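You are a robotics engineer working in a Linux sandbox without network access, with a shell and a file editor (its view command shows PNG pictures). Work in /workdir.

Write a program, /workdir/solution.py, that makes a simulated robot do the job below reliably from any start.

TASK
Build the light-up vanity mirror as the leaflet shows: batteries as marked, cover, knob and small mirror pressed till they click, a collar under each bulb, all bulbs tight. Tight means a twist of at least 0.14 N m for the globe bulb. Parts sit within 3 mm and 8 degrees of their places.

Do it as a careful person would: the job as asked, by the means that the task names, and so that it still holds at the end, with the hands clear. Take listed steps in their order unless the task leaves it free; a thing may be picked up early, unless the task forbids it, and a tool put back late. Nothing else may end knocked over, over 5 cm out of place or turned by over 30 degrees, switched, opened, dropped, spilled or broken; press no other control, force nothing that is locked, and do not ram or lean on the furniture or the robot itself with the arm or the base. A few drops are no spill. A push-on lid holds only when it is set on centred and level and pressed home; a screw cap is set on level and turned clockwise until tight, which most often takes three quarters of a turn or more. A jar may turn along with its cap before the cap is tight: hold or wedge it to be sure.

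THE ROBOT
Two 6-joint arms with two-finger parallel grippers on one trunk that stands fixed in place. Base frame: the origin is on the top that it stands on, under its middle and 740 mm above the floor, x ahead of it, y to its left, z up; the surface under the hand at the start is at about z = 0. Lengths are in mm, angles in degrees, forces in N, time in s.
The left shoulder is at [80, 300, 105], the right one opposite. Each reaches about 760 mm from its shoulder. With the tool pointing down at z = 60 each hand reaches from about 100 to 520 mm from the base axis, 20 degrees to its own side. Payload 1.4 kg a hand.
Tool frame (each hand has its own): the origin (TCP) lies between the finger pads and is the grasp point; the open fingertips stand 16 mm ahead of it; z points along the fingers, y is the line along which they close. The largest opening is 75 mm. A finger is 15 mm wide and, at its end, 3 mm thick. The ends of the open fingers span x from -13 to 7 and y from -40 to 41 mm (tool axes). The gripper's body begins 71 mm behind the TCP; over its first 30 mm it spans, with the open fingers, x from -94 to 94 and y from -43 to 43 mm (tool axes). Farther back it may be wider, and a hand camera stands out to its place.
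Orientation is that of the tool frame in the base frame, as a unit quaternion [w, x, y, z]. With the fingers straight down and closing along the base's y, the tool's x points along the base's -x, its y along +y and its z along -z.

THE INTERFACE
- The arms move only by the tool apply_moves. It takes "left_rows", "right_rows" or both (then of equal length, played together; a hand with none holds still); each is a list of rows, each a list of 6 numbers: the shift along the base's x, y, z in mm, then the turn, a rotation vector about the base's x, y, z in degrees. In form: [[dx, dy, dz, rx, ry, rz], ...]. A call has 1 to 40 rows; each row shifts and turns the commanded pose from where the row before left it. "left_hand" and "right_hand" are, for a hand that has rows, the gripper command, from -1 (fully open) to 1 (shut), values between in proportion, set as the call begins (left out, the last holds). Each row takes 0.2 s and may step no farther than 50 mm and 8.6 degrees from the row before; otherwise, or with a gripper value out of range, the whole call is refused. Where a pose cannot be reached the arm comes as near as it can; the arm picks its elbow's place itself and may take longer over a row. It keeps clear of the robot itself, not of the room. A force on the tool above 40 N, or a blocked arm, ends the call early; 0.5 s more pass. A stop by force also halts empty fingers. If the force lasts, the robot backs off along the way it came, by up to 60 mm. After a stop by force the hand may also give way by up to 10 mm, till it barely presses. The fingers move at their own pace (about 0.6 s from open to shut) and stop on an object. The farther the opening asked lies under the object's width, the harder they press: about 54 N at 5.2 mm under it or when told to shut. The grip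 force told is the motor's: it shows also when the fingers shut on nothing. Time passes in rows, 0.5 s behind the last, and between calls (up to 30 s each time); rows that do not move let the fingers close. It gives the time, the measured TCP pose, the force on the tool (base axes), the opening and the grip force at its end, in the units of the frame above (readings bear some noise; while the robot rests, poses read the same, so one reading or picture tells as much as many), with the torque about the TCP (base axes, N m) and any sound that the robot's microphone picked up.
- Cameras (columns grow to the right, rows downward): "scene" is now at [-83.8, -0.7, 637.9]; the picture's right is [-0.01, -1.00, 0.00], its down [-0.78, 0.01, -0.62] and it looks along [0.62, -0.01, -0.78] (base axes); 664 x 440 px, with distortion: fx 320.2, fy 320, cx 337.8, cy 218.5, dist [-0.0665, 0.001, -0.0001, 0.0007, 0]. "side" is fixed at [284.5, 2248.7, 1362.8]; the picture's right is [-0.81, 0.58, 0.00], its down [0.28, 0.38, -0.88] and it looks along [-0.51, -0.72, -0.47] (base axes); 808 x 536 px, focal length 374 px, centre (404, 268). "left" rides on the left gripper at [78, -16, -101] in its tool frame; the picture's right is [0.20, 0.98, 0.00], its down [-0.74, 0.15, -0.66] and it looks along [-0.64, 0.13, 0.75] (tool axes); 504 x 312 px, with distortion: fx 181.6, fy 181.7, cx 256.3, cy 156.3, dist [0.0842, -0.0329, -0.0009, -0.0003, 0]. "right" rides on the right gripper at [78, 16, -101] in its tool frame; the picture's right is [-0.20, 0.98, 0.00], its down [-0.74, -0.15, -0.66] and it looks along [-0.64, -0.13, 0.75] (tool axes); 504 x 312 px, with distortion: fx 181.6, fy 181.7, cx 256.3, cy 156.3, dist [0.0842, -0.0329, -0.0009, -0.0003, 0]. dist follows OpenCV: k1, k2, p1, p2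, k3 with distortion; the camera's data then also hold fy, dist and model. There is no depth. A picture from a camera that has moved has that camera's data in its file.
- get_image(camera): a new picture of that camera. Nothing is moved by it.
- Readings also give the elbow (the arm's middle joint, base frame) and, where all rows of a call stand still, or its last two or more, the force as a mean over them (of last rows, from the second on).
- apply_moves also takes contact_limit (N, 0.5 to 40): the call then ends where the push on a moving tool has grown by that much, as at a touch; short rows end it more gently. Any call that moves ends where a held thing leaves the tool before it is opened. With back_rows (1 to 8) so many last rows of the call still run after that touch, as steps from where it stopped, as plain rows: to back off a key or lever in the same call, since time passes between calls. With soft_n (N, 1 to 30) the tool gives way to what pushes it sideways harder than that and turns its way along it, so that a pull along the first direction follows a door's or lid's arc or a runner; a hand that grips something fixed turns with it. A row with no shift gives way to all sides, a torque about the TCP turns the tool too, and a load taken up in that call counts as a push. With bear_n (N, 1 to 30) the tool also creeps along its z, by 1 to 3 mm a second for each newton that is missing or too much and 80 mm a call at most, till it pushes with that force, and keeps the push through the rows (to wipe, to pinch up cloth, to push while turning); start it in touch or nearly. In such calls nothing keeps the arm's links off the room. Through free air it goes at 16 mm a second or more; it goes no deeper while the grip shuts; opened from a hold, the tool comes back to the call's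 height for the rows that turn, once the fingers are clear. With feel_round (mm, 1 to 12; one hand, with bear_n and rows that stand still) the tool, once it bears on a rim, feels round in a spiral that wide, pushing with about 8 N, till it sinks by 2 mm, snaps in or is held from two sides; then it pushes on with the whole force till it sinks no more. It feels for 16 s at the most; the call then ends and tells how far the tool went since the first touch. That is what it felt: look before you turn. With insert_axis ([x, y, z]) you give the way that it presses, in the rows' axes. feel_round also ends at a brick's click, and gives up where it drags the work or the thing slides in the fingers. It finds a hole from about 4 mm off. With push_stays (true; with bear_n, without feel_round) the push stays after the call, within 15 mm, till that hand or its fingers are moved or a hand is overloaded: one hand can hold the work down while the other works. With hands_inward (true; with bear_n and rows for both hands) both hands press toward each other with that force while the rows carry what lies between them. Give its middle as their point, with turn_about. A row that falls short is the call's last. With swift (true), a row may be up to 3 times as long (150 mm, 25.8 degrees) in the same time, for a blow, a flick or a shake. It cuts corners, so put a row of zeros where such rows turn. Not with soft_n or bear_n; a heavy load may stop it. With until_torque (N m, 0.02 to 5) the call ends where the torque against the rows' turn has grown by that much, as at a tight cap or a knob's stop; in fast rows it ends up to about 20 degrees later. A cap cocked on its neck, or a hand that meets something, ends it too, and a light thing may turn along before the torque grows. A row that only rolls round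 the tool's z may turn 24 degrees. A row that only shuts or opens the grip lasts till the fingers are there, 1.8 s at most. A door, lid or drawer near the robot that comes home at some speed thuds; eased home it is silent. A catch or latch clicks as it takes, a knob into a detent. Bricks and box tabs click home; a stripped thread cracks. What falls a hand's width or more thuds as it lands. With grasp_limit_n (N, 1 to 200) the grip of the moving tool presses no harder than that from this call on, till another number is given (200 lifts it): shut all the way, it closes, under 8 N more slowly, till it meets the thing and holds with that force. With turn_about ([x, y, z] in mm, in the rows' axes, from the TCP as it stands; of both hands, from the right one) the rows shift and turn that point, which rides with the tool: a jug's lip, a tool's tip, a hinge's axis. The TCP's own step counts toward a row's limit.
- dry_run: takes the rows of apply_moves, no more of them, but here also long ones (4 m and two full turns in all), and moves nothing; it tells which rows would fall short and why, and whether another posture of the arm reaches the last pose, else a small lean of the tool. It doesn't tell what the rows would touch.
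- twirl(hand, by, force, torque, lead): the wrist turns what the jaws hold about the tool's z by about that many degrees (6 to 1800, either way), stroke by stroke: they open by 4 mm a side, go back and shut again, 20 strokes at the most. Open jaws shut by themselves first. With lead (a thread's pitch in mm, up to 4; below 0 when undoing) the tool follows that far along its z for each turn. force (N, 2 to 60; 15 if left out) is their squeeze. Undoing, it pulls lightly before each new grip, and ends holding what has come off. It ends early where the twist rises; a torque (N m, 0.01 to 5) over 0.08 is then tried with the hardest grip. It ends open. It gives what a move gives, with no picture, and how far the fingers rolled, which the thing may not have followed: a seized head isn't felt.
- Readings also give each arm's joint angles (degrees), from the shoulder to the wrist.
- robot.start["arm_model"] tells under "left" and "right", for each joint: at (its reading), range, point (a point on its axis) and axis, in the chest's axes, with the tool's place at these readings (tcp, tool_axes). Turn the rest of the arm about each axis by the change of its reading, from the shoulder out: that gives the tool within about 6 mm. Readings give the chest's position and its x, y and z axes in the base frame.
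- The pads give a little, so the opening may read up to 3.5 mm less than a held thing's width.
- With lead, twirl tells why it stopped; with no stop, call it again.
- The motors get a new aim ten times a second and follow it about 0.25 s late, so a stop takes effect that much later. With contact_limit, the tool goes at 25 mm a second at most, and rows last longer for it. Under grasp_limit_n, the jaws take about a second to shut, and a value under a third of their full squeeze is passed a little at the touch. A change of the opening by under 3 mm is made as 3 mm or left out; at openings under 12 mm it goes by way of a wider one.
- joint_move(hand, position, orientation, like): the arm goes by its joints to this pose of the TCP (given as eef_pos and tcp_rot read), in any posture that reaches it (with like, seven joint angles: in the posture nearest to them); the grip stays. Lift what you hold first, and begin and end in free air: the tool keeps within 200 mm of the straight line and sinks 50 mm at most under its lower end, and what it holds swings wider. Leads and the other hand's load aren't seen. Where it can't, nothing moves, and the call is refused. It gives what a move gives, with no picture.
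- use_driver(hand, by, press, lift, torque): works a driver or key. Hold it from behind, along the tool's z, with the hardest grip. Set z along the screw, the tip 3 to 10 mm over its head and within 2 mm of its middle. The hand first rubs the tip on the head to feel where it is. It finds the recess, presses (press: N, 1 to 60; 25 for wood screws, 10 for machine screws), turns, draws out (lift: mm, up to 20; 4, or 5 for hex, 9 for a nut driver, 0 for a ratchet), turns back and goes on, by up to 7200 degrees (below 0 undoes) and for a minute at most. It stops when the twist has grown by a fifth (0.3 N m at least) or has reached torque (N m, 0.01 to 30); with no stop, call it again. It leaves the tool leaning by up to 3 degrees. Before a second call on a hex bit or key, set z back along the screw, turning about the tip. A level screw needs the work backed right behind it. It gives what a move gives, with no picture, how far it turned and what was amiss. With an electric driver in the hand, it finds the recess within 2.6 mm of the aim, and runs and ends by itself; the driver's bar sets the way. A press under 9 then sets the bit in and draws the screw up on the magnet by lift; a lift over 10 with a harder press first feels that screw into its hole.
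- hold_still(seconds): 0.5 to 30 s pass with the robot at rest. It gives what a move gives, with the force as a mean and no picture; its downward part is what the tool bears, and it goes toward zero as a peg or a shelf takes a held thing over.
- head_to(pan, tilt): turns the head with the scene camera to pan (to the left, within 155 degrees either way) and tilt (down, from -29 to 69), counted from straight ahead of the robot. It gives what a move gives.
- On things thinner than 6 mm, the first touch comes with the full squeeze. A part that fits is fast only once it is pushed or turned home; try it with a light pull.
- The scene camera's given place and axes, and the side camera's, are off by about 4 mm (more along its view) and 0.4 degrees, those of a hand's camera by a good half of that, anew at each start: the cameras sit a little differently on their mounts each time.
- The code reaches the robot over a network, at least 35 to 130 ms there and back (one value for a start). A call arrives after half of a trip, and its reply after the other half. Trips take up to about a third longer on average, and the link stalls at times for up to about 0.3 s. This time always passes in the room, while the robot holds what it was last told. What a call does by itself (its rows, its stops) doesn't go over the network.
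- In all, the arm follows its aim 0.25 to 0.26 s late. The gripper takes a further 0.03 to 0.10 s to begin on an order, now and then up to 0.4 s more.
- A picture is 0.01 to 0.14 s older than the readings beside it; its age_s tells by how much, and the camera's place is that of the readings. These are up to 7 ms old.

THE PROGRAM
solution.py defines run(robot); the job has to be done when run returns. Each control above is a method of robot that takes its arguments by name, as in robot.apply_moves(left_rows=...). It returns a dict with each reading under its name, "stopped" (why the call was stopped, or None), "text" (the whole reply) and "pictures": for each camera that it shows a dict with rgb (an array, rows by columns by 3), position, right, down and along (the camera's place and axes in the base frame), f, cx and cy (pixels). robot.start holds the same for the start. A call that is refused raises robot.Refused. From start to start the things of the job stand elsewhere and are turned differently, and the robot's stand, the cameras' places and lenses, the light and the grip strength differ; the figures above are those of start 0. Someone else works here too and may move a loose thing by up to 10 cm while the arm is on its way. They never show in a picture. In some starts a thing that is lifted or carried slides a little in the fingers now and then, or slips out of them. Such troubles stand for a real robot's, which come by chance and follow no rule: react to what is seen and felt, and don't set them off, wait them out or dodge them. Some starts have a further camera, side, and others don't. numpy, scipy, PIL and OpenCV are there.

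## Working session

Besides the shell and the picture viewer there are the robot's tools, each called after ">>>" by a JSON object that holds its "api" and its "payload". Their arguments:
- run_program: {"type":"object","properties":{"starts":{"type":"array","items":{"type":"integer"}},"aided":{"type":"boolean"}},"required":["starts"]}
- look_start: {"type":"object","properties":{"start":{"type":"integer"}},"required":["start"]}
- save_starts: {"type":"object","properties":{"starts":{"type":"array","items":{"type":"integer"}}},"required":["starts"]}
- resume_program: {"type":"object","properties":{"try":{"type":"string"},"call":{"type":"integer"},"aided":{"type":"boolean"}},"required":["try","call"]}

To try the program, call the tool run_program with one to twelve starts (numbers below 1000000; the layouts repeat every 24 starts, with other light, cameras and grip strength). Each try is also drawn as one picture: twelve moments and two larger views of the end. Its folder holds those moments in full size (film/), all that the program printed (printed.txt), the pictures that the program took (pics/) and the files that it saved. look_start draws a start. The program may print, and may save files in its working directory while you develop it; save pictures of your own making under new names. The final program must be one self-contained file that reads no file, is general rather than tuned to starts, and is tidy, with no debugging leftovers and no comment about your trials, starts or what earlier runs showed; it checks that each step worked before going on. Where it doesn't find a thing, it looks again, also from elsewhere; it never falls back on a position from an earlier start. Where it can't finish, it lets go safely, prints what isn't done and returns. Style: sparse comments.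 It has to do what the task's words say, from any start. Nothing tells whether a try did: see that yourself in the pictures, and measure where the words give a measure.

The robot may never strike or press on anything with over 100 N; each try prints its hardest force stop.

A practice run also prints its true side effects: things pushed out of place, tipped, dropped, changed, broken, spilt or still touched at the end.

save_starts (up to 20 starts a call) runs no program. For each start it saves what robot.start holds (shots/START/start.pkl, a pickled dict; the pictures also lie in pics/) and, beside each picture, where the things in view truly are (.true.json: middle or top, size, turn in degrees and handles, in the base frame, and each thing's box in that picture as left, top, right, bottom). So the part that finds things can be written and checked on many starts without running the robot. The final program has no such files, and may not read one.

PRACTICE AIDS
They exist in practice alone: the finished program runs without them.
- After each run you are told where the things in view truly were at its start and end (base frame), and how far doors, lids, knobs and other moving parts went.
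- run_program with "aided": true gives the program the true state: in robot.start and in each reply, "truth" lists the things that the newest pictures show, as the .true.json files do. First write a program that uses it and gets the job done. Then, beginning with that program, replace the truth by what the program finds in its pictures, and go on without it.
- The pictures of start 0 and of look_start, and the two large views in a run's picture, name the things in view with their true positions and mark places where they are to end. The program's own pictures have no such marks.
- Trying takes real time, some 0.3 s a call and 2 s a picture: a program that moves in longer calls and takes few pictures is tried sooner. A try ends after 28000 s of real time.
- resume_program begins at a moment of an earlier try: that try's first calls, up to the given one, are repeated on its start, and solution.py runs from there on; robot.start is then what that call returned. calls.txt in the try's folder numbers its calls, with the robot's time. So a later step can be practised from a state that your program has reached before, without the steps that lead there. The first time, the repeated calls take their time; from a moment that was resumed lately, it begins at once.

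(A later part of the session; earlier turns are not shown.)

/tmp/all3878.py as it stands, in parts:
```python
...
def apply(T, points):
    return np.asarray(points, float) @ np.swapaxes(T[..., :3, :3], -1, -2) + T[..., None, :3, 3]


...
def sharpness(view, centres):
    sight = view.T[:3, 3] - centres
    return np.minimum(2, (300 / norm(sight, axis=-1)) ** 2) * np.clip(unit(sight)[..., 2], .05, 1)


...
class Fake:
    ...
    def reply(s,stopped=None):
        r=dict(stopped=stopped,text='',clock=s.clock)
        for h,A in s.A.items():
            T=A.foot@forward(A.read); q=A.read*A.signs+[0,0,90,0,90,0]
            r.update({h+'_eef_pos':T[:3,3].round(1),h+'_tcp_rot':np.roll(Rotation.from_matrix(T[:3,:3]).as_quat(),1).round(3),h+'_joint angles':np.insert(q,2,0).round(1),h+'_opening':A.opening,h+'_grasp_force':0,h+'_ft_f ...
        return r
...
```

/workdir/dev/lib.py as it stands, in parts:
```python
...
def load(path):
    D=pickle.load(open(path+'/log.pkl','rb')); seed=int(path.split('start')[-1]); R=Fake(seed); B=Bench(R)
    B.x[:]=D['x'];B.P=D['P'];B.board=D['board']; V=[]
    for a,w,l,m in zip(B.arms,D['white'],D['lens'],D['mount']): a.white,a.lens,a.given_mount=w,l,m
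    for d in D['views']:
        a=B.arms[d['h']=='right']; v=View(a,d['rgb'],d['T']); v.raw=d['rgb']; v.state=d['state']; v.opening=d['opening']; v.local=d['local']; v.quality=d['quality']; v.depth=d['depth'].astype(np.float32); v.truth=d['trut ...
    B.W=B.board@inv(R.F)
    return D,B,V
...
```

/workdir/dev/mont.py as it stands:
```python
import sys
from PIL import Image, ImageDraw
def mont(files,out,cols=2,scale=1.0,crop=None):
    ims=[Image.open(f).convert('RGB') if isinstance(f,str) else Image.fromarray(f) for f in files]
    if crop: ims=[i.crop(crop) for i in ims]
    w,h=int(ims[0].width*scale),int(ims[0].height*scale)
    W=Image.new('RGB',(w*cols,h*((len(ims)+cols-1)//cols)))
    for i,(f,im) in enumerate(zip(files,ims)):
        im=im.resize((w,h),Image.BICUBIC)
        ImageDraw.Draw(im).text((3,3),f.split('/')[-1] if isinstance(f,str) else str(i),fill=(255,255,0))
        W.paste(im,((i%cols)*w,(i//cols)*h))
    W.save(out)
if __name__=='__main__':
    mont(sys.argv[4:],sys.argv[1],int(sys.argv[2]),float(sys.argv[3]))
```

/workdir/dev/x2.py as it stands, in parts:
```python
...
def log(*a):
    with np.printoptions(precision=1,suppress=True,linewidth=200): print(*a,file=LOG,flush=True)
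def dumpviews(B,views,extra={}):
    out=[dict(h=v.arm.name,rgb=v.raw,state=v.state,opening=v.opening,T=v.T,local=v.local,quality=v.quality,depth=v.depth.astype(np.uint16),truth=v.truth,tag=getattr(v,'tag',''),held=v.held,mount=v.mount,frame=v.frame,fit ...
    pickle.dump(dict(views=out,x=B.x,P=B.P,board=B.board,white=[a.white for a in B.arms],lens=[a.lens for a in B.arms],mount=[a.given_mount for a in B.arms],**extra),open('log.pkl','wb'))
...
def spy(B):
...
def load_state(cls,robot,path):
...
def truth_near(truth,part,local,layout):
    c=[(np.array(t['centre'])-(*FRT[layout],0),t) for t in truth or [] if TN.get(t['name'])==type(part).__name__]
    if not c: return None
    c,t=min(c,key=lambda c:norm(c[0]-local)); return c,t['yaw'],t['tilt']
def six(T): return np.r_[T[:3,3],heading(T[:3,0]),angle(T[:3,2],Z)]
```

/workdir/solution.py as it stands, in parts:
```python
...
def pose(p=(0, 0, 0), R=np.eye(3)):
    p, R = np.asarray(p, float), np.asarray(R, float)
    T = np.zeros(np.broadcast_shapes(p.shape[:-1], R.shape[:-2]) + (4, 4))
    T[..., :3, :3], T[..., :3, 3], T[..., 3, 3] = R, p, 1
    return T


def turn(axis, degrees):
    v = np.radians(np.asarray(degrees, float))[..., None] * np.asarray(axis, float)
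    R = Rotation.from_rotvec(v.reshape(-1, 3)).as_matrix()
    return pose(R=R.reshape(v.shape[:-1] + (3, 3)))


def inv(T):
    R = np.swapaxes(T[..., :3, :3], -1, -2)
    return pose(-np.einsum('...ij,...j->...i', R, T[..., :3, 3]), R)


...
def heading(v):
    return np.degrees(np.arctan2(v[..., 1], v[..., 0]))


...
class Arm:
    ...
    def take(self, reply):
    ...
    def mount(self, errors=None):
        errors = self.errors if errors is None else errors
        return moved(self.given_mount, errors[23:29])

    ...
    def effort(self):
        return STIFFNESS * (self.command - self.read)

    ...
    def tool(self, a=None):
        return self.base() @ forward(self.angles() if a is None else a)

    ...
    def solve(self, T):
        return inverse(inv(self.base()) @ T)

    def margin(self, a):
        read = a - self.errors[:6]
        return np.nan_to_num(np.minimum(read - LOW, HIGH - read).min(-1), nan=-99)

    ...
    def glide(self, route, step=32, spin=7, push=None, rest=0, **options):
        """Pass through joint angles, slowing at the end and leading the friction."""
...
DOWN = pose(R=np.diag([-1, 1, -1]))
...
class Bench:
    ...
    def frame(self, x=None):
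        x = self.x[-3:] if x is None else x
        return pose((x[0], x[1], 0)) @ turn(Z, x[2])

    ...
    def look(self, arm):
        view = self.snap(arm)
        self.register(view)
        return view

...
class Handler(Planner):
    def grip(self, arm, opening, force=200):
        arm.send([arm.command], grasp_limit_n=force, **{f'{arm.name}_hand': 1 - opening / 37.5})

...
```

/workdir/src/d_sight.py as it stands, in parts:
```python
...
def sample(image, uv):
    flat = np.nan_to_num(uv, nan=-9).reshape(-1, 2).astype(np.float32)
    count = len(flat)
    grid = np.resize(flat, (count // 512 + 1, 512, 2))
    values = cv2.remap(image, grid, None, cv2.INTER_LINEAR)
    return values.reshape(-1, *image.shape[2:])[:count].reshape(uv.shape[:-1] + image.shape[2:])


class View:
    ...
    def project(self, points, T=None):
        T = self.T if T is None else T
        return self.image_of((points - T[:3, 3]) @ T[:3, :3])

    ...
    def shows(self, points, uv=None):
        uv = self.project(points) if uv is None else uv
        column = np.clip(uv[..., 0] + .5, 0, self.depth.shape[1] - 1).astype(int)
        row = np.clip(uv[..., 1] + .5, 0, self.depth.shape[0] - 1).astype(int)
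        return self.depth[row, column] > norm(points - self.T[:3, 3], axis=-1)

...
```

View /workdir/start0/pics/000_scene.png

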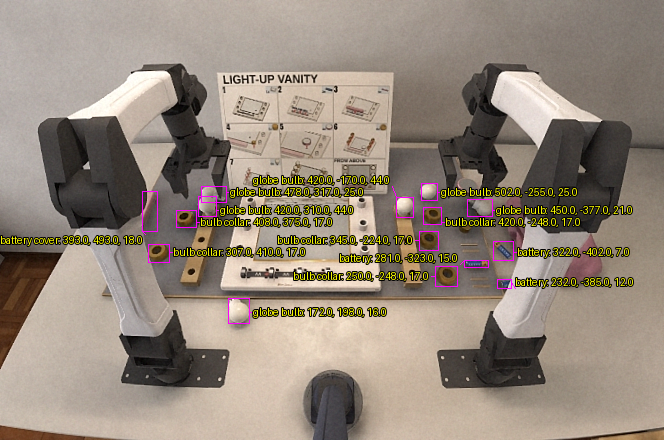

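```bash
cd /workdir; ls runs runs/018_start5; tail -30 runs/018_start5/log.txt; tail -12 runs/018_start5/calls.txt | cut -c1-250; cat shots/5/pics/000_scene.true.json | head -c 3000
```

```text
runs:
003_start0
004_start0
005_start21
006_start0
006_start21
006_start4
006_start5
007_start0
008_start10
009_start0
009_start21
009_start5
010_start2
010_start7
011_start18
011_start2
011_start5
012_start5
013_start5
014_start5
015_start5
016_start5
017_start5
018_start5

runs/018_start5:
bulb.state
calls.txt
film
film.png
log.pkl
log.txt
pics
printed.txt
solution.py
     go 6 [  25.2 -137.2   62.   120.2    0.7] [0.9, 2.0, 0.2]
     sight [  25.5 -136.9   61.9] (array([  25., -139.,   63.]), 10.0, 0) 55/77 0.76 deeper 0.0 tilt 0.3
     go 6 [  24.4 -137.8   64.5  120.2    0.6] [-0.8, -0.2, -1.5]
     go 6 [  26.2 -137.6   62.8  119.9    0.2] [4.0, 3.3, 1.4]
     go 2.5 [  26.4 -136.7   52.6  120.1    0.2] [-0.6, -1.2, -0.2]
 insert True
     go 3 [  26.2 -135.4   37.2  119.9    0.2] [0.2, 0.0, 3.2]
     sight [  26.3 -137.5   39.8] (array([  26., -138.,   39.]), 10.0, 1) 57/78 0.51 deeper 0.0 tilt 0.5
     grip [(51.6, 0.0)]
 left at (array([  26., -138.,   39.]), 10.0, 0) frame [329.9  19.1  -0.2] [330.6  18.2]
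== bulb left 3.469779099312974 tool tilt 4.999999999999992 4.999999999999919
     grip [(60.6, 0.1)]
     grip [(39.1, 6.7)]
     grip [(38.9, 44.1)]
 opening 38.9 guess [-1.3  0.   2.   0.1 -0.2  0. ] fit [-1.1 -0.1  3.7 -0.3 -1.7  0.1]
     sight [-46.2 137.8 102. ] (array([-46., 138., 102.]), -120.0, 3) 71/106 0.61 deeper 0.0 tilt 1.0
     go 6 [-46.8 136.6 100.2 -30.1   0.6] [1.6, -1.1, 0.6]
     sight [-46.3 137.2  87.5] (array([-46., 137.,  87.]), -120.0, 2) 64/99 0.63 deeper 0.0 tilt 1.4
     go 6 [-46.  138.  101.2 -30.1   0.6] [1.8, -1.9, 0.7]
     go 6 [-46.3 138.3  99.6 -30.1   0.4] [2.7, -1.8, 0.5]
     go 6 [-47.5 139.3 100.4 -30.    0.8] [0.1, -0.3, -1.8]
     go 2.5 [-44.2 138.5  88.5 -30.2   0.4] [0.8, -0.2, 0.9]
 insert True
     go 3 [-44.9 138.9  87.  -29.9   0.2] [2.4, -1.6, 5.2]
 push 3 [-45.  138.6  87.  -30.    0.1] [-0.8, 0.1, 1.4]
 push 6 [-45.3 138.   86.7 -30.    0.1] [-0.9, 0.4, 4.3]
     sight [-45.4 138.1  74.2] (array([-45., 138.,  73.]), -120.0, 0) 58/91 0.51 deeper 0.0 tilt 3.6
STATE bulb call 340
     grip [(48.1, 0.0)]
 left at (array([-45., 138.,  73.]), -120.0, 0) frame [329.8  18.8  -0.2] [330.6  18.2]
332 514.3 s apply_moves
333 515.2 s apply_moves
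334 516.2 s apply_moves
335 518.6 s apply_moves
336 520.4 s apply_moves
337 521.5 s apply_moves
338 522.7 s apply_moves
339 522.8 s get_image
340 523.8 s apply_moves
341 524.8 s apply_moves
342 527.0 s apply_moves
343 527.1 s get_image
{"time_s": 0.0, "things": [{"name": "bulb collar", "centre": [335.0, 338.0, 17.0], "size": [44.0, 44.0, 18.0], "yaw": -90.0, "tilt": 0, "foot_top_z": [8.0, 26.0], "box": [207, 234, 226, 252]}, {"name": "bulb collar", "centre": [420.0, 338.0, 17.0], "size": [44.0, 44.0, 18.0], "yaw": -90.0, "tilt": 0, "foot_top_z": [8.0, 26.0], "box": [218, 207, 236, 224]}, {"name": "bulb collar", "centre": [230.0, -264.0, 17.0], "size": [44.0, 44.0, 18.0], "yaw": 2.0, "tilt": 0, "foot_top_z": [8.0, 26.0], "box": [468, 293, 491, 315]}, {"name": "bulb collar", "centre": [315.0, -282.0, 17.0], "size": [44.0, 44.0, 18.0], "yaw": -108.0, "tilt": 0, "foot_top_z": [8.0, 26.0], "box": [470, 260, 491, 280]}, {"name": "bulb collar", "centre": [420.0, -298.0, 17.0], "size": [44.0, 44.0, 18.0], "yaw": -90.0, "tilt": 0, "foot_top_z": [8.0, 26.0], "box": [469, 224, 489, 242]}, {"name": "globe bulb", "centre": [250.0, 260.0, 44.0], "size": [40.0, 40.0, 66.0], "yaw": -90.0, "tilt": 0, "foot_top_z": [11.0, 77.0], "box": [223, 257, 243, 278]}, {"name": "globe bulb", "centre": [508.0, 319.0, 25.0], "size": [40.0, 40.0, 66.0], "yaw": 57.0, "tilt": 74, "foot_top_z": [-4.0, 53.0], "box": [234, 183, 253, 198]}, {"name": "globe bulb", "centre": [417.0, 216.0, 32.0], "size": [40.0, 40.0, 66.0], "yaw": -150.0, "tilt": 47, "foot_top_z": [-10.0, 75.0], "box": [264, 205, 283, 222]}, {"name": "globe bulb", "centre": [342.0, -175.0, 25.0], "size": [40.0, 40.0, 66.0], "yaw": 177.0, "tilt": 74, "foot_top_z": [-4.0, 53.0], "box": [424, 240, 442, 268]}, {"name": "globe bulb", "centre": [488.0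, -252.0, 25.0], "size": [40.0, 40.0, 66.0], "yaw": 149.0, "tilt": 74, "foot_top_z": [-4.0, 53.0], "box": [450, 198, 467, 219]}, {"name": "globe bulb", "centre": [546.0, -388.0, 25.0], "size": [40.0, 40.0, 66.0], "yaw": -91.0, "tilt": 74, "foot_top_z": [-4.0, 53.0], "box": [492, 187, 511, 203]}, {"name": "battery", "centre": [385.0, -471.0, 7.0], "size": [50.0, 14.0, 14.0], "yaw": -174.0, "tilt": 0, "foot_top_z": [0.0, 14.0], "box": [543, 242, 551, 256]}, {"name": "battery", "centre": [281.0, -373.0, 15.0], "size": [50.0, 14.0, 14.0], "yaw": -90.0, "tilt": 0, "foot_top_z": [8.0, 22.0], "box": [512, 281, 537, 289]}, {"name": "battery", "centre": [327.0, -373.0, 15.0], "size": [50.0, 14.0, 14.0], "yaw": -90.0, "tilt": 0, "foot_top_z": [8.0, 22.0], "box": [507, 263, 531, 272]}, {"name": "battery cover", "centre": [368.0, 436.0, 18.0], "size": [197.0, 30.0, 20.0], "yaw": -154.0, "tilt": 0, "foot_top_z": [8.0, 28.0], "box": [178, 201, 194, 263]}, {"name": "magnifying mirror", "centre": [403.0, -393.0, 15.0], "size": [56.0, 56.0, 14.0], "yaw": 10.0, "tilt": 0, "foot_top_z": [8.0, 22.0], "box": [506, 231, 532, 252]}]}
```

```bash
cd /workdir; cat > dev/x7.py <<'EOF'
def run(robot):
    B=load_state(Handler,robot,'/workdir/runs/018_start5/bulb.state'); ALL=spy(B); R=B.robot
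    L,Rt=B.arms; part=L.held
    try:
        for k in range(3):
            r=R.twirl(hand='left',by=360,force=20,torque=.2,lead=3); L.take(r)
            log(r['text'][:1500]); log({k:v for k,v in r.items() if k not in R.start})
            L.command=L.read.copy()
            v=B.look(L); log(truth_near(v.truth,part,np.array([-45,138,70]),5), B.x[-3:], six(inv(B.frame())@L.tool()))
    except Exception: print(traceback.format_exc()[-600:])
    dumpviews(B,ALL)
EOF
cat src/[a-z]_*.py dev/x2.py dev/x7.py > solution.py
```

```text
(no output)
```

>>> {"api": "resume_program", "payload": {"try": "018_start5", "call": 340, "aided": true}}

```text
start 5: the program ran to its end; ended at 734 s after 6 calls; force stops 0; side effects: none; picture: runs/019_start5/film.png
truly, at the start (base frame, mm): bulb collar middle [335.0, 338.0, 17.0], turned -90.0 degrees; bulb collar middle [420.0, 338.0, 17.0], turned -90.0 degrees; bulb collar middle [230.0, -264.0, 17.0], turned 2.0 degrees; bulb collar middle [315.0, -282.0, 17.0], turned -108.0 degrees; bulb collar middle [420.0, -298.0, 17.0], turned -90.0 degrees; globe bulb middle [250.0, 260.0, 44.0], turned -90.0 degrees; globe bulb middle [508.0, 319.0, 25.0], turned 57.0 degrees; globe bulb middle [417.0, 216.0, 32.0], turned -150.0 degrees; globe bulb middle [342.0, -175.0, 25.0], turned 177.0 degrees; globe bulb middle [488.0, -252.0, 25.0], turned 149.0 degrees; globe bulb middle [546.0, -388.0, 25.0], turned -91.0 degrees; battery middle [385.0, -471.0, 7.0], turned -174.0 degrees; battery middle [281.0, -373.0, 15.0], turned -90.0 degrees; battery middle [327.0, -373.0, 15.0], turned -90.0 degrees; battery cover middle [368.0, 436.0, 18.0], turned -154.0 degrees; magnifying mirror middle [403.0, -393.0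, 15.0], turned 10.0 degrees
truly, at the end (base frame, mm): bulb collar middle [181.0, 406.0, 13.0], turned -93.0 degrees; bulb collar middle [300.0, 158.0, 39.0], turned -157.0 degrees; bulb collar middle [420.0, 338.0, 17.0], turned -90.0 degrees; bulb collar middle [300.0, -118.0, 39.0], turned -13.0 degrees; bulb collar middle [371.0, -119.0, 39.0], turned 10.0 degrees; bulb collar middle [420.0, -298.0, 17.0], turned -90.0 degrees; globe bulb middle [300.0, 158.0, 72.0], turned 99.0 degrees; globe bulb middle [417.0, 216.0, 32.0], turned -149.0 degrees; globe bulb middle [342.0, -175.0, 25.0], turned 177.0 degrees; globe bulb middle [488.0, -252.0, 25.0], turned 149.0 degrees; globe bulb middle [546.0, -388.0, 25.0], turned -90.0 degrees; battery cover middle [245.0, 52.0, 40.0], turned 90.0 degrees; dimmer knob middle [248.0, -456.0, 8.0], turned 105.0 degrees; magnifying mirror middle [403.0, -393.0, 15.0], turned 10.0 degrees; mirror frame middle [345.0, 20.0, 29.0], turned -90.0 degrees; craft board middle [450.0, 20.0, 15.0], turned -90.0 degrees
```

```bash
cd /workdir; cat runs/019_start5/log.txt | cut -c1-900; tail -8 runs/019_start5/calls.txt; cat runs/019_start5/printed.txt
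```

```text
   call 341 twirl None {'fingers rolled': 103.0, 'strokes': 5}
clock: 588.1
left_eef_pos: [293.8, 147.8, 83.1]
left_tcp_rot: [0.034, 0.982, 0.183, 0.036]
left_ft_force: [0.7, 0.8, 0.6]
left_mean force: [-0.22, 1.3, 0.8]
left_wrist_torque: [0.08, 0.05, -0.03]
left_opening: 75.1
left_grasp_force: 0.1
left_joint angles: [41.6, -7.8, 0.0, 122.2, 59.9, 90.9, -117.4]
left_elbow: [48.0, 310.1, 367.1]
right_eef_pos: [284.3, -403.7, 282.9]
right_tcp_rot: [0.364, 0.212, 0.903, -0.085]
right_ft_force: [0.6, 1.3, 0.0]
right_mean force: [0.44, -0.18, 0.43]
right_wrist_torque: [-0.04, 0.04, 0.04]
right_opening: 51.6
right_grasp_force: 0.1
right_joint angles: [-24.0, -25.8, 0.0, 94.8, 67.1, 91.7, 1.7]
right_elbow: [-26.9, -260.8, 342.9]
chest position: [-0.0, -0.0, 105.1]
chest axes: [[1.0, 0.0, 0.0], [0.0, 1.0, 0.0], [0.0, 0.0, 1.0]]
head pan, tilt: [5.2, 50.9]
fingers rolled: 103.0
strokes: 5
{'left_mean force': [-0.22, 1.3, 0.8], 'right_mean force': [0.44, -0.18, 0.43], 'fingers rolled': 103.0, 'strokes': 5}
(array([-45., 138.,  73.]), 141.0, 0) [329.8  19.   -0.2] [-47.  135.3  78.5  21.  176.1]
   call 343 twirl None {'fingers rolled': 3.0, 'strokes': 3}
clock: 661.5
left_eef_pos: [294.3, 149.2, 75.1]
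left_tcp_rot: [0.034, 0.982, 0.181, 0.041]
left_ft_force: [-0.7, 0.8, 0.6]
left_mean force: [-0.13, 0.63, 0.76]
left_wrist_torque: [0.02, 0.04, -0.01]
left_opening: 75.1
left_grasp_force: 0.1
left_joint angles: [41.6, -7.8, 0.0, 124.3, 57.5, 91.3, -117.6]
left_elbow: [48.0, 310.1, 367.1]
right_eef_pos: [284.2, -403.9, 283.2]
right_tcp_rot: [0.365, 0.212, 0.902, -0.086]
right_ft_force: [0.7, -0.3, 0.7]
right_mean force: [0.08, -0.29, 0.11]
right_wrist_torque: [0.01, -0.01, -0.01]
right_opening: 51.6
right_grasp_force: 0.1
right_joint angles: [-24.0, -25.9, 0.0, 94.9, 67.0, 91.7, 1.8]
right_elbow: [-27.0, -260.9, 342.0]
chest position: [-0.0, -0.0, 105.1]
chest axes: [[1.0, 0.0, 0.0], [0.0, 1.0, 0.0], [0.0, 0.0, 1.0]]
head pan, tilt: [5.2, 50.9]
fingers rolled: 3.0
strokes: 3
{'left_mean force': [-0.13, 0.63, 0.76], 'right_mean force': [0.08, -0.29, 0.11], 'fingers rolled': 3.0, 'strokes': 3}
(array([-45., 138.,  73.]), 141.0, 0) [329.8  19.1  -0.1] [-46.4 136.8  70.4  20.8 175.6]
   call 345 twirl None {'fingers rolled': 46.0, 'strokes': 3}
clock: 733.6
left_eef_pos: [293.0, 146.1, 70.4]
left_tcp_rot: [0.042, 0.922, 0.385, 0.032]
left_ft_force: [1.4, -0.7, 0.4]
left_mean force: [1.72, -1.04, 1.32]
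left_wrist_torque: [-0.02, 0.06, 0.02]
left_opening: 75.1
left_grasp_force: 0.0
left_joint angles: [43.3, -3.3, 0.0, 120.9, 56.6, 91.4, -91.5]
left_elbow: [63.1, 296.9, 369.0]
right_eef_pos: [284.1, -403.9, 283.4]
right_tcp_rot: [0.366, 0.213, 0.902, -0.086]
right_ft_force: [0.8, -0.2, 0.3]
right_mean force: [-0.06, -0.09, 0.2]
right_wrist_torque: [0.02, 0.01, 0.04]
right_opening: 51.6
right_grasp_force: 0.1
right_joint angles: [-24.0, -26.0, 0.0, 94.9, 67.0, 91.8, 1.9]
right_elbow: [-27.0, -260.9, 342.0]
chest position: [-0.0, -0.0, 105.1]
chest axes: [[1.0, 0.0, 0.0], [0.0, 1.0, 0.0], [0.0, 0.0, 1.0]]
head pan, tilt: [5.2, 50.9]
fingers rolled: 46.0
strokes: 3
{'left_mean force': [1.72, -1.04, 1.32], 'right_mean force': [-0.06, -0.09, 0.2], 'fingers rolled': 46.0, 'strokes': 3}
(array([-45., 138.,  72.]), 99.0, 0) [329.8  19.1  -0.2] [-47.5 134.   66.5  45.3 175.7]
339 521.8 s get_image
340 522.8 s apply_moves
341 588.1 s twirl
342 588.2 s get_image
343 661.5 s twirl
344 661.6 s get_image
345 733.6 s twirl
346 733.6 s get_image
```

```bash
cd /workdir; cat > dev/x7.py <<'EOF'
def run(robot):
    B=load_state(Handler,robot,'/workdir/runs/018_start5/bulb.state'); ALL=spy(B); R=B.robot
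    L,Rt=B.arms; part=L.held
    def at(th,z): return inv(L.fix)@B.frame()@pose((-45,138,z))@turn(Z,th)@DOWN@pose((0,0,-4))
    def tr():
        v=B.look(L); L.fix=v.T@inv(L.tool()@L.mount()); return truth_near(v.truth,part,np.array([-45,138,70]),5)
    try:
        B.grip(L,48); L.held=None; part.holder=None; part.T=B.frame()@pose((-45,138,86))
        ths=np.arange(-180,181,10); a=L.solve(np.array([at(t,86) for t in ths])); log(np.c_[ths,L.margin(a),a[:,5]].T)
        t0=heading((inv(B.frame())@L.tool())[:3,1])-90; log('now',t0)
        good=ths[L.margin(a)>8]; mid=ths[np.nanargmin(abs(a[:,5]))]; hi,lo=mid+70,mid-70
        z=86
        L.glide(L.solve(np.array([at(t,z) for t in np.linspace(t0,hi,30)])),rest=1)
        for k in range(12):
            log('stroke',k,tr(),six(inv(B.frame())@L.fix@L.tool()),B.x[-3:])
            B.grip(L,0,15)
            log('  shut',L.opening,L.reply['left_grasp_force'],L.reply['left_ft_force'],np.array(L.reply['left_wrist_torque'])*100)
            for j in range(4):
                ts=np.linspace(hi-35*j,hi-35*j-35,8)[1:]
                L.glide(L.solve(np.array([at(t,z-(hi-t)/360*3) for t in ts])),rest=1)
                log('  turn',six(inv(B.frame())@L.fix@L.tool()),np.array(L.reply['left_ft_force']),np.array(L.reply['left_wrist_torque'])*100,L.effort()*100,L.opening)
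            B.grip(L,48); t=tr(); z=t[0][2]+13
            L.glide(L.solve(np.array([at(t,z) for t in np.linspace(lo,hi,30)])),rest=1)
    except Exception: print(traceback.format_exc()[-600:])
    dumpviews(B,ALL)
EOF
cat src/[a-z]_*.py dev/x2.py dev/x7.py > solution.py
```

```text
(no output)
```

>>> {"api": "resume_program", "payload": {"try": "018_start5", "call": 340, "aided": true}}

```text
start 5: the program ran to its end; ended at 736 s after 110 calls; force stops 0; side effects: none; picture: runs/020_start5/film.png
truly, at the start (base frame, mm): bulb collar middle [335.0, 338.0, 17.0], turned -90.0 degrees; bulb collar middle [420.0, 338.0, 17.0], turned -90.0 degrees; bulb collar middle [230.0, -264.0, 17.0], turned 2.0 degrees; bulb collar middle [315.0, -282.0, 17.0], turned -108.0 degrees; bulb collar middle [420.0, -298.0, 17.0], turned -90.0 degrees; globe bulb middle [250.0, 260.0, 44.0], turned -90.0 degrees; globe bulb middle [508.0, 319.0, 25.0], turned 57.0 degrees; globe bulb middle [417.0, 216.0, 32.0], turned -150.0 degrees; globe bulb middle [342.0, -175.0, 25.0], turned 177.0 degrees; globe bulb middle [488.0, -252.0, 25.0], turned 149.0 degrees; globe bulb middle [546.0, -388.0, 25.0], turned -91.0 degrees; battery middle [385.0, -471.0, 7.0], turned -174.0 degrees; battery middle [281.0, -373.0, 15.0], turned -90.0 degrees; battery middle [327.0, -373.0, 15.0], turned -90.0 degrees; battery cover middle [368.0, 436.0, 18.0], turned -154.0 degrees; magnifying mirror middle [403.0, -393.0, 15.0], turned 10.0 degrees
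truly, at the end (base frame, mm): bulb collar middle [299.0, 158.0, 39.0], turned -149.0 degrees; bulb collar middle [420.0, 338.0, 17.0], turned -90.0 degrees; bulb collar middle [300.0, -118.0, 39.0], turned -13.0 degrees; bulb collar middle [371.0, -119.0, 39.0], turned 10.0 degrees; bulb collar middle [420.0, -298.0, 17.0], turned -90.0 degrees; globe bulb middle [300.0, 158.0, 65.0], turned -120.0 degrees; globe bulb middle [508.0, 319.0, 25.0], turned 57.0 degrees; globe bulb middle [416.0, 216.0, 32.0], turned -148.0 degrees; globe bulb middle [342.0, -175.0, 25.0], turned 177.0 degrees; globe bulb middle [488.0, -252.0, 25.0], turned 149.0 degrees; globe bulb middle [546.0, -388.0, 25.0], turned -90.0 degrees; battery cover middle [245.0, 52.0, 40.0], turned 90.0 degrees; dimmer knob middle [248.0, -456.0, 8.0], turned 105.0 degrees; magnifying mirror middle [403.0, -393.0, 15.0], turned 10.0 degrees; mirror frame middle [345.0, 20.0, 29.0], turned -90.0 degrees; craft board middle [450.0, 20.0, 15.0], turned -90.0 degrees
```

```bash
cd /workdir; cat runs/020_start5/log.txt | cut -c1-250; cat runs/020_start5/printed.txt
```

```text
[[-180.  -170.  -160.  -150.  -140.  -130.  -120.  -110.  -100.   -90.   -80.   -70.   -60.   -50.   -40.   -30.   -20.   -10.     0.    10.    20.    30.    40.    50.    60.    70.    80.    90.
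   100.   110.   120.   130.   140.   150.   160.   170.   180. ]
 [ -25.4  -14.    -2.9    7.8   18.3   22.2   22.2   22.2   22.1   22.    21.9   21.7   21.6   21.5   21.5   21.5   21.5   21.6   21.7   21.8   21.9   22.    22.1   22.2   22.2   22.2   16.2    5.7
    -5.2  -16.3  -27.7  -39.4  -51.3  -60.8  -48.9  -37.   -25.4]
 [ 143.3  131.9  120.8  110.    99.6   89.5   79.6   70.    60.7   51.5   42.5   33.7   24.9   16.3    7.6   -1.    -9.6  -18.2  -26.9  -35.7  -44.6  -53.6  -62.8  -72.2  -81.8  -91.7 -101.9 -112.5
  -123.3 -134.4 -145.9 -157.6 -169.4  178.6  166.7  154.9  143.3]]
now -30.03275138065544
stroke 0 (array([-45., 138.,  73.]), -120.0, 0) [ -46.   139.    89.8 -139.9  179.5] [329.8  18.9  -0.2]
  shut 38.9 15.7 [0.5, -0.2, 1.1] [ 4.  7. -5.]
  turn [ -44.6  137.9   89.3 -174.5  179.8] [-1.8  1.9  0.3] [4. 6. 6.] [-50.5  83.4 -88.9   7.8   0.6  13.4] 38.9
  turn [-44.6 137.8  88.9 150.3 179.8] [0.7 1.  0.2] [1. 3. 8.] [-47.4  31.6 -47.6   4.1   0.7  10.4] 38.9
  turn [-44.5 137.9  88.9 115.2 179.9] [ 3.1 -0.7  0.3] [ 0. 10.  5.] [-43.3 -78.7  65.5  -2.5  -0.7   9.5] 38.9
  turn [-44.5 138.1  88.6  80.3 179.7] [ 2.2 -1.3  0.1] [8. 9. 6.] [-27.4 -90.5  75.   -3.2  -5.   12.9] 38.9
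stroke 1 (array([-45., 138.,  72.]), 100.0, 0) [ -45.6  138.5   88.4 -140.1  179.5] [330.   18.9  -0.2]
  shut 38.9 13.5 [3.9, -2.6, 1.1] [15. 15. -7.]
  turn [ -44.   137.5   87.5 -175.   179.6] [0.7 0.6 0.1] [-13.  -5.   7.] [-19.   62.6 -80.1  10.3  -5.    9.3] 38.9
  turn [-44.7 137.9  87.5 150.4 179.7] [-0.1  2.2  0.2] [-18.   4.  13.] [-30.   27.9 -54.7   4.   -4.3  14.5] 38.9
  turn [-44.8 138.   87.3 115.3 179.8] [ 2.6 -0.9  0.4] [-2. -1.  6.] [-32.4 -99.2  65.9  -3.3  -2.9  11.5] 38.9
  turn [-44.4 138.   87.2  80.  179.6] [ 4.2 -1.7  0.5] [ 7. 17.  7.] [-27.7 -57.5  29.    2.   -4.3   9. ] 38.9
stroke 2 (array([-45., 138.,  71.]), -41.0, 0) [ -46.8  138.4   87.4 -140.1  179.5] [330.   19.   -0.2]
  shut 38.9 13.2 [2.6, -1.1, -0.3] [ 5.  1. -4.]
  turn [ -45.2  137.6   87.1 -174.8  179.9] [ 0.3  0.7 -0.4] [-16.  -7.  11.] [-26.6  82.2 -92.5   8.   -1.7  10.9] 38.9
  turn [-45.1 138.4  86.5 150.5 179.9] [0.4 0.7 0.1] [-4.  3.  6.] [-52.5  41.  -72.    4.6   0.   11.7] 38.9
  turn [-45.6 138.3  86.4 115.1 179.7] [ 1.1 -0.3 -0.6] [3. 1. 9.] [-25.4 -93.   56.1  -5.2  -3.1   9.7] 38.9
  turn [-45.  138.8  86.2  80.5 179.7] [ 1.8  0.1 -0.8] [-10.  -2.   5.] [-35.1 -78.2  48.4  -2.7  -4.5  14.8] 38.9
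stroke 3 (array([-45., 138.,  70.]), 180.0, 0) [ -46.5  138.7   85.9 -139.9  179.5] [330.   19.   -0.2]
  shut 38.9 12.4 [1.2, -1.9, 0.1] [1. 2. 4.]
  turn [ -45.3  137.5   85.8 -175.   179.6] [-2.2  1.2 -0.3] [ -2. -16.   6.] [ -26.3  118.6 -138.8   13.7   -0.1    8.1] 38.9
  turn [-45.1 137.6  85.7 150.1 179.8] [0.3 2.2 0.2] [-13.  12.   4.] [-27.   52.5 -77.5   5.9  -1.8  10.1] 38.9
  turn [-45.  137.8  85.4 115.4 179.8] [ 3.5 -0.4 -0.2] [-12.  18.  12.] [-26.3 -88.8  58.3  -2.5  -3.4  14.1] 38.9
  turn [-45.  138.   85.2  80.3 179.5] [ 2.7 -0.7  0.7] [-1.  2.  9.] [-13.8 -87.2  53.2  -2.1  -6.8  15.2] 38.9
stroke 4 (array([-45., 138.,  69.]), 40.0, 0) [ -47.4  138.7   85.  -140.2  179.5] [330.   18.9  -0.2]
  shut 38.9 13.8 [1.5, -2.4, -0.6] [ 9.  2. -6.]
  turn [ -45.9  137.8   84.2 -174.9  179.9] [-2.3  2.5  0. ] [-18.  -1.   6.] [ -23.9   80.2 -120.4    8.3   -1.3   10.7] 38.9
  turn [-45.8 138.1  84.1 150.3 179.8] [0.8 1.2 0.4] [-11.  10.   8.] [ -31.9   62.4 -110.4    7.9   -1.1   11.7] 38.9
  turn [-45.3 138.5  83.7 115.2 179.8] [ 3.2 -1.1  1.1] [ 2. 12.  9.] [-31.7 -71.7  15.5   0.1  -3.7  10.6] 38.9
  turn [-44.5 138.7  83.7  80.3 179.2] [ 4.4 -0.5  0.1] [-1.  9.  4.] [ -14.8 -101.6   47.3   -1.4  -11.1   15.6] 38.9
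stroke 5 (array([-45., 138.,  68.]), -100.0, 0) [ -45.8  137.7   84.3 -140.3  179.7] [330.   18.9  -0.2]
  shut 38.9 14.2 [2.5, -0.4, -0.7] [ 5.  0. -5.]
  turn [ -45.3  137.3   83.8 -174.7  179.8] [-0.7  2.4 -0.2] [-9. -5.  5.] [ -22.7   97.9 -116.3   10.6   -1.4   12.9] 38.9
  turn [-45.3 138.1  83.4 150.4 179.6] [-1.4  1.8  0.8] [-15.  -2.   5.] [ -37.7   73.1 -109.7    9.3   -1.5   13.4] 38.9
  turn [-45.  138.   83.3 115.3 179.9] [ 2.3 -1.9  1.1] [ 5. -2.  6.] [-42.2 -69.   35.7  -0.4  -0.2  11. ] 38.9
  turn [-45.  137.9  83.2  80.2 179.4] [3.  0.  0.9] [-3. 22.  6.] [ -7.  -61.5  25.    1.2  -8.   14.2] 38.9
stroke 6 (array([-45., 138.,  67.]), 120.0, 0) [ -46.2  138.2   82.6 -140.   179.8] [330.   18.8  -0.2]
  shut 38.9 12.5 [2.3, -1.3, 0.6] [ 2.  0. -2.]
  turn [ -46.1  137.4   82.1 -174.5  179.8] [-0.7  2.2 -0.1] [-6.  2.  1.] [ -30.7  116.5 -165.5   13.7    1.3   16.2] 38.9
  turn [-45.6 138.1  81.9 150.2 179.7] [0.2 1.2 0.5] [-13.   6.   6.] [ -25.1   62.3 -114.6    8.9   -3.2   11.3] 38.9
  turn [-45.5 138.8  81.7 115.4 179.8] [ 3.4 -0.3  0.3] [-2. -6.  5.] [-42.6 -82.8  25.2  -1.9  -2.2  12.4] 38.9
  turn [-45.3 138.4  81.3  80.2 179.2] [ 3.5 -0.2 -0.9] [-5. 14.  8.] [  3.2 -88.1  20.   -0.  -12.2  17.2] 38.9
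stroke 7 (array([-45., 138.,  66.]), -20.0, 0) [ -46.1  137.7   81.3 -140.2  179.8] [330.   18.8  -0.2]
  shut 38.9 13.3 [2.1, -2.4, 0.8] [18.  9. -5.]
  turn [ -46.2  137.5   81.1 -174.6  179.5] [-2.5  2.3  0.9] [-3. -5.  5.] [ -34.5  151.  -202.    19.2    2.6   12.9] 38.9
  turn [-45.7 137.7  80.8 150.  179.8] [ 1.1  1.9 -0.7] [-18.  21.  10.] [ -22.3   53.3 -107.2    8.6   -1.     9.1] 38.9
  turn [-45.2 137.8  80.8 117.  179.3] [ 2.7 -0.1  0.7] [-2. 10. 29.] [-29.6 -34.2 -19.5   8.9  -7.4  40.7] 38.9
  turn [-45.2 136.3  80.6  82.2 179.1] [ 2.7 -1.4  0.7] [-7. 15. 37.] [-23.2 -33.   -3.5  12.7  -0.7  45. ] 38.9
stroke 8 (array([-45., 138.,  65.]), -120.0, 0) [ -47.4  138.2   79.5 -140.1  179.9] [330.   18.7  -0.2]
  shut 38.9 13.4 [0.4, 0.0, 0.5] [ 2. -5. -2.]
  turn [ -46.8  137.8   80.4 -172.8  179.9] [-1.4  1.2  0.1] [ 7.  0. 31.] [ -47.4  153.3 -198.6   12.3    0.    41.5] 38.9
  turn [-46.6 138.9  80.6 152.  179.4] [-2.   1.7  0. ] [ 4. -2. 29.] [ -34.7   94.4 -132.4    6.    -8.6   40.1] 38.9
  turn [-44.7 136.7  80.7 117.  179. ] [2.4 0.1 1.5] [ 0.  2. 41.] [ -2.6 -48.9  25.6   6.3 -12.8  45.5] 38.9
  turn [-45.  137.7  80.7  81.9 179. ] [2.2 0.  1.7] [-8. -6. 33.] [  2.2 -66.5  43.2   3.3 -13.5  45.3] 38.9
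stroke 9 (array([-45., 138.,  65.]), -120.0, 0) [ -47.4  138.2   78.4 -140.4  179.7] [330.   18.7  -0.2]
  shut 38.9 12.3 [2.2, -1.8, -0.2] [-1. -2.  0.]
  turn [ -47.2  137.5   79.3 -172.8  179.9] [-2.1  0.9  0.1] [ 3.  2. 29.] [ -40.7  133.5 -213.4   13.7    0.6   42.7] 38.9
  turn [-47.2 139.2  80.  152.4 179.5] [-1.2  1.3  0.2] [-1.  0. 29.] [ -40.6   82.6 -144.4    5.    -7.9   45.1] 38.9
  turn [-45.5 138.7  79.8 116.9 179.1] [ 4.5 -0.9  1.9] [ 0. -5. 26.] [-16.6 -64.4   4.    2.4 -14.   41.7] 38.9
  turn [-44.8 138.6  80.2  82.2 179. ] [ 3.4 -0.2  1.1] [-5. -4. 30.] [-12.3 -55.6  16.2   5.8 -13.4  46.5] 38.9
stroke 10 (array([-45., 138.,  65.]), -120.0, 0) [ -47.5  139.4   78.3 -140.5  179.5] [330.1  18.7  -0.2]
  shut 38.9 12.8 [2.4, -1.2, -0.6] [ 0.  2. -3.]
  turn [ -47.4  137.3   78.7 -172.8  179.8] [-1.6  1.5 -0.5] [ 1.  0. 31.] [ -34.3  160.  -258.2   19.7    0.3   43.6] 38.9
  turn [-48.4 139.5  78.9 152.3 179.3] [-3.4  0.4 -0.5] [ 8.  2. 37.] [ -34.    59.2 -158.8    3.    -7.6   44.2] 38.9
  turn [-46.1 139.7  79.3 117.  179.2] [ 2.9 -1.7  1.3] [ 4.  4. 30.] [-30.4 -67.  -14.5   0.9 -12.5  39.7] 38.9
  turn [-45.8 135.3  79.6  82.1 179.1] [ 2.9 -0.8  1.4] [-9. -1. 27.] [ 19.1 -53.6   8.3  11.6  -6.5  51. ] 38.9
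stroke 11 (array([-45., 138.,  65.]), -120.0, 0) [ -48.9  137.8   78.1 -140.1  179.5] [330.1  18.7  -0.2]
  shut 38.9 13.3 [2.2, -0.9, 0.5] [ 5. 11. -2.]
  turn [ -48.2  137.1   78.2 -172.8  179.5] [-1.8  1.4  0. ] [-3. -1. 30.] [ -18.2   98.  -212.1   11.1   -0.7   45. ] 38.9
  turn [-48.1 139.1  78.7 152.1 179.5] [-1.5  2.5  0. ] [-5. -1. 34.] [ -34.3   66.7 -171.1    6.3   -6.1   42. ] 38.9
  turn [-46.6 140.   78.7 117.  178.8] [1.8 0.3 2.2] [-3. -4. 27.] [ -9.  -44.3 -61.6   5.2 -18.7  43.9] 38.9
  turn [-45.2 139.2  79.   82.1 178.8] [ 3.3 -0.8  0.9] [ 0.  4. 33.] [ -2.4 -67.5 -17.5   7.7 -17.7  47.2] 38.9
```

```bash
cd /workdir; cat > dev/t10.py <<'EOF'
exec(open('dev/lib.py').read())
ims=[]
for p in ('runs/012_start5','runs/011_start18','runs/011_start2','runs/010_start7'):
    D,B,V=load(p); F=B.frame()
    for v in V:
        if v.local is not None: v.T=F@v.local
    c=apply(F,[(-100,32,31)])[0]
    V=sorted([v for v in V if v.local is not None and v.shows(apply(F,[(-100,y,31) for y in range(-50,120,10)])).all()],key=lambda v:-sharpness(v,c))[:2]
    for v in V:
        g=np.stack(np.meshgrid(np.arange(140,-80,-.25),np.arange(-80,-120,-.25)),-1); P=apply(F,np.c_[g[...,1].ravel(),g[...,0].ravel(),np.full(g[...,0].size,31.)])
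        ims.append(sample(v.raw,v.project(P).reshape(*g.shape)))
mont(ims,'v/a.png',2,1)
EOF
python dev/t10.py
```

```text
Traceback (most recent call last):
  File "/workdir/dev/t10.py", line 4, in <module>
    D,B,V=load(p); F=B.frame()
          ~~~~^^^
  File "<string>", line 8, in load
TypeError: list indices must be integers or slices, not str
```

View /workdir/v/a.png

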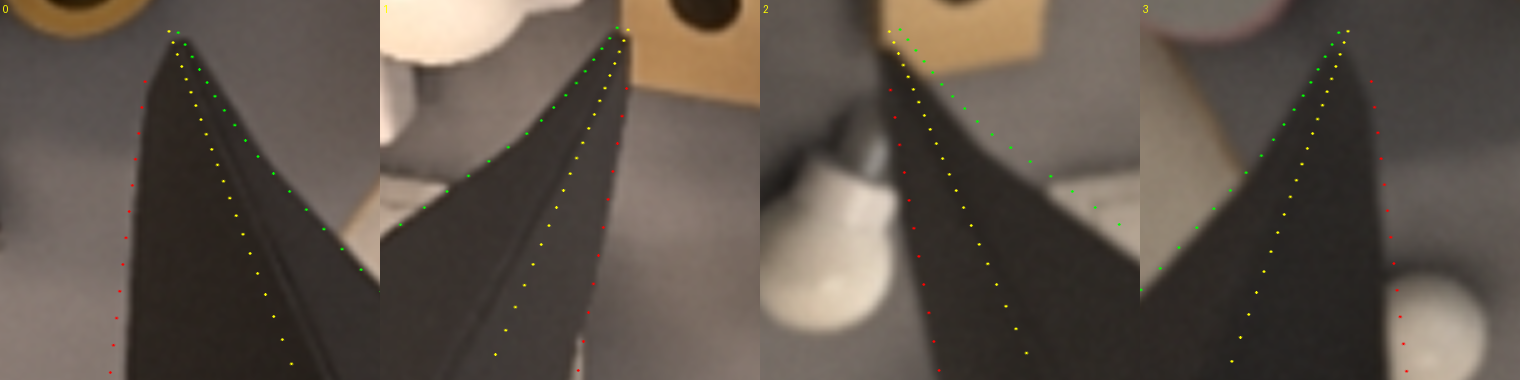

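```bash
cd /workdir; sed -i "s#('runs/012_start5','runs/011_start18','runs/011_start2','runs/010_start7')#sorted(os.path.dirname(f) for f in glob.glob('runs/0[01]*/log.pkl'))#; s#    D,B,V=load(p); F=B.frame()#    try: D,B,V=load(p)\n    except Exception: continue\n    F=B.frame(); print(p)#; s#\[:2\]\$#[:1]#" dev/t10.py; python dev/t10.py
```

```text
runs/011_start18
runs/011_start2
runs/011_start5
runs/012_start5
runs/013_start5
runs/014_start5
runs/015_start5
runs/016_start5
runs/017_start5
runs/018_start5
runs/019_start5
```

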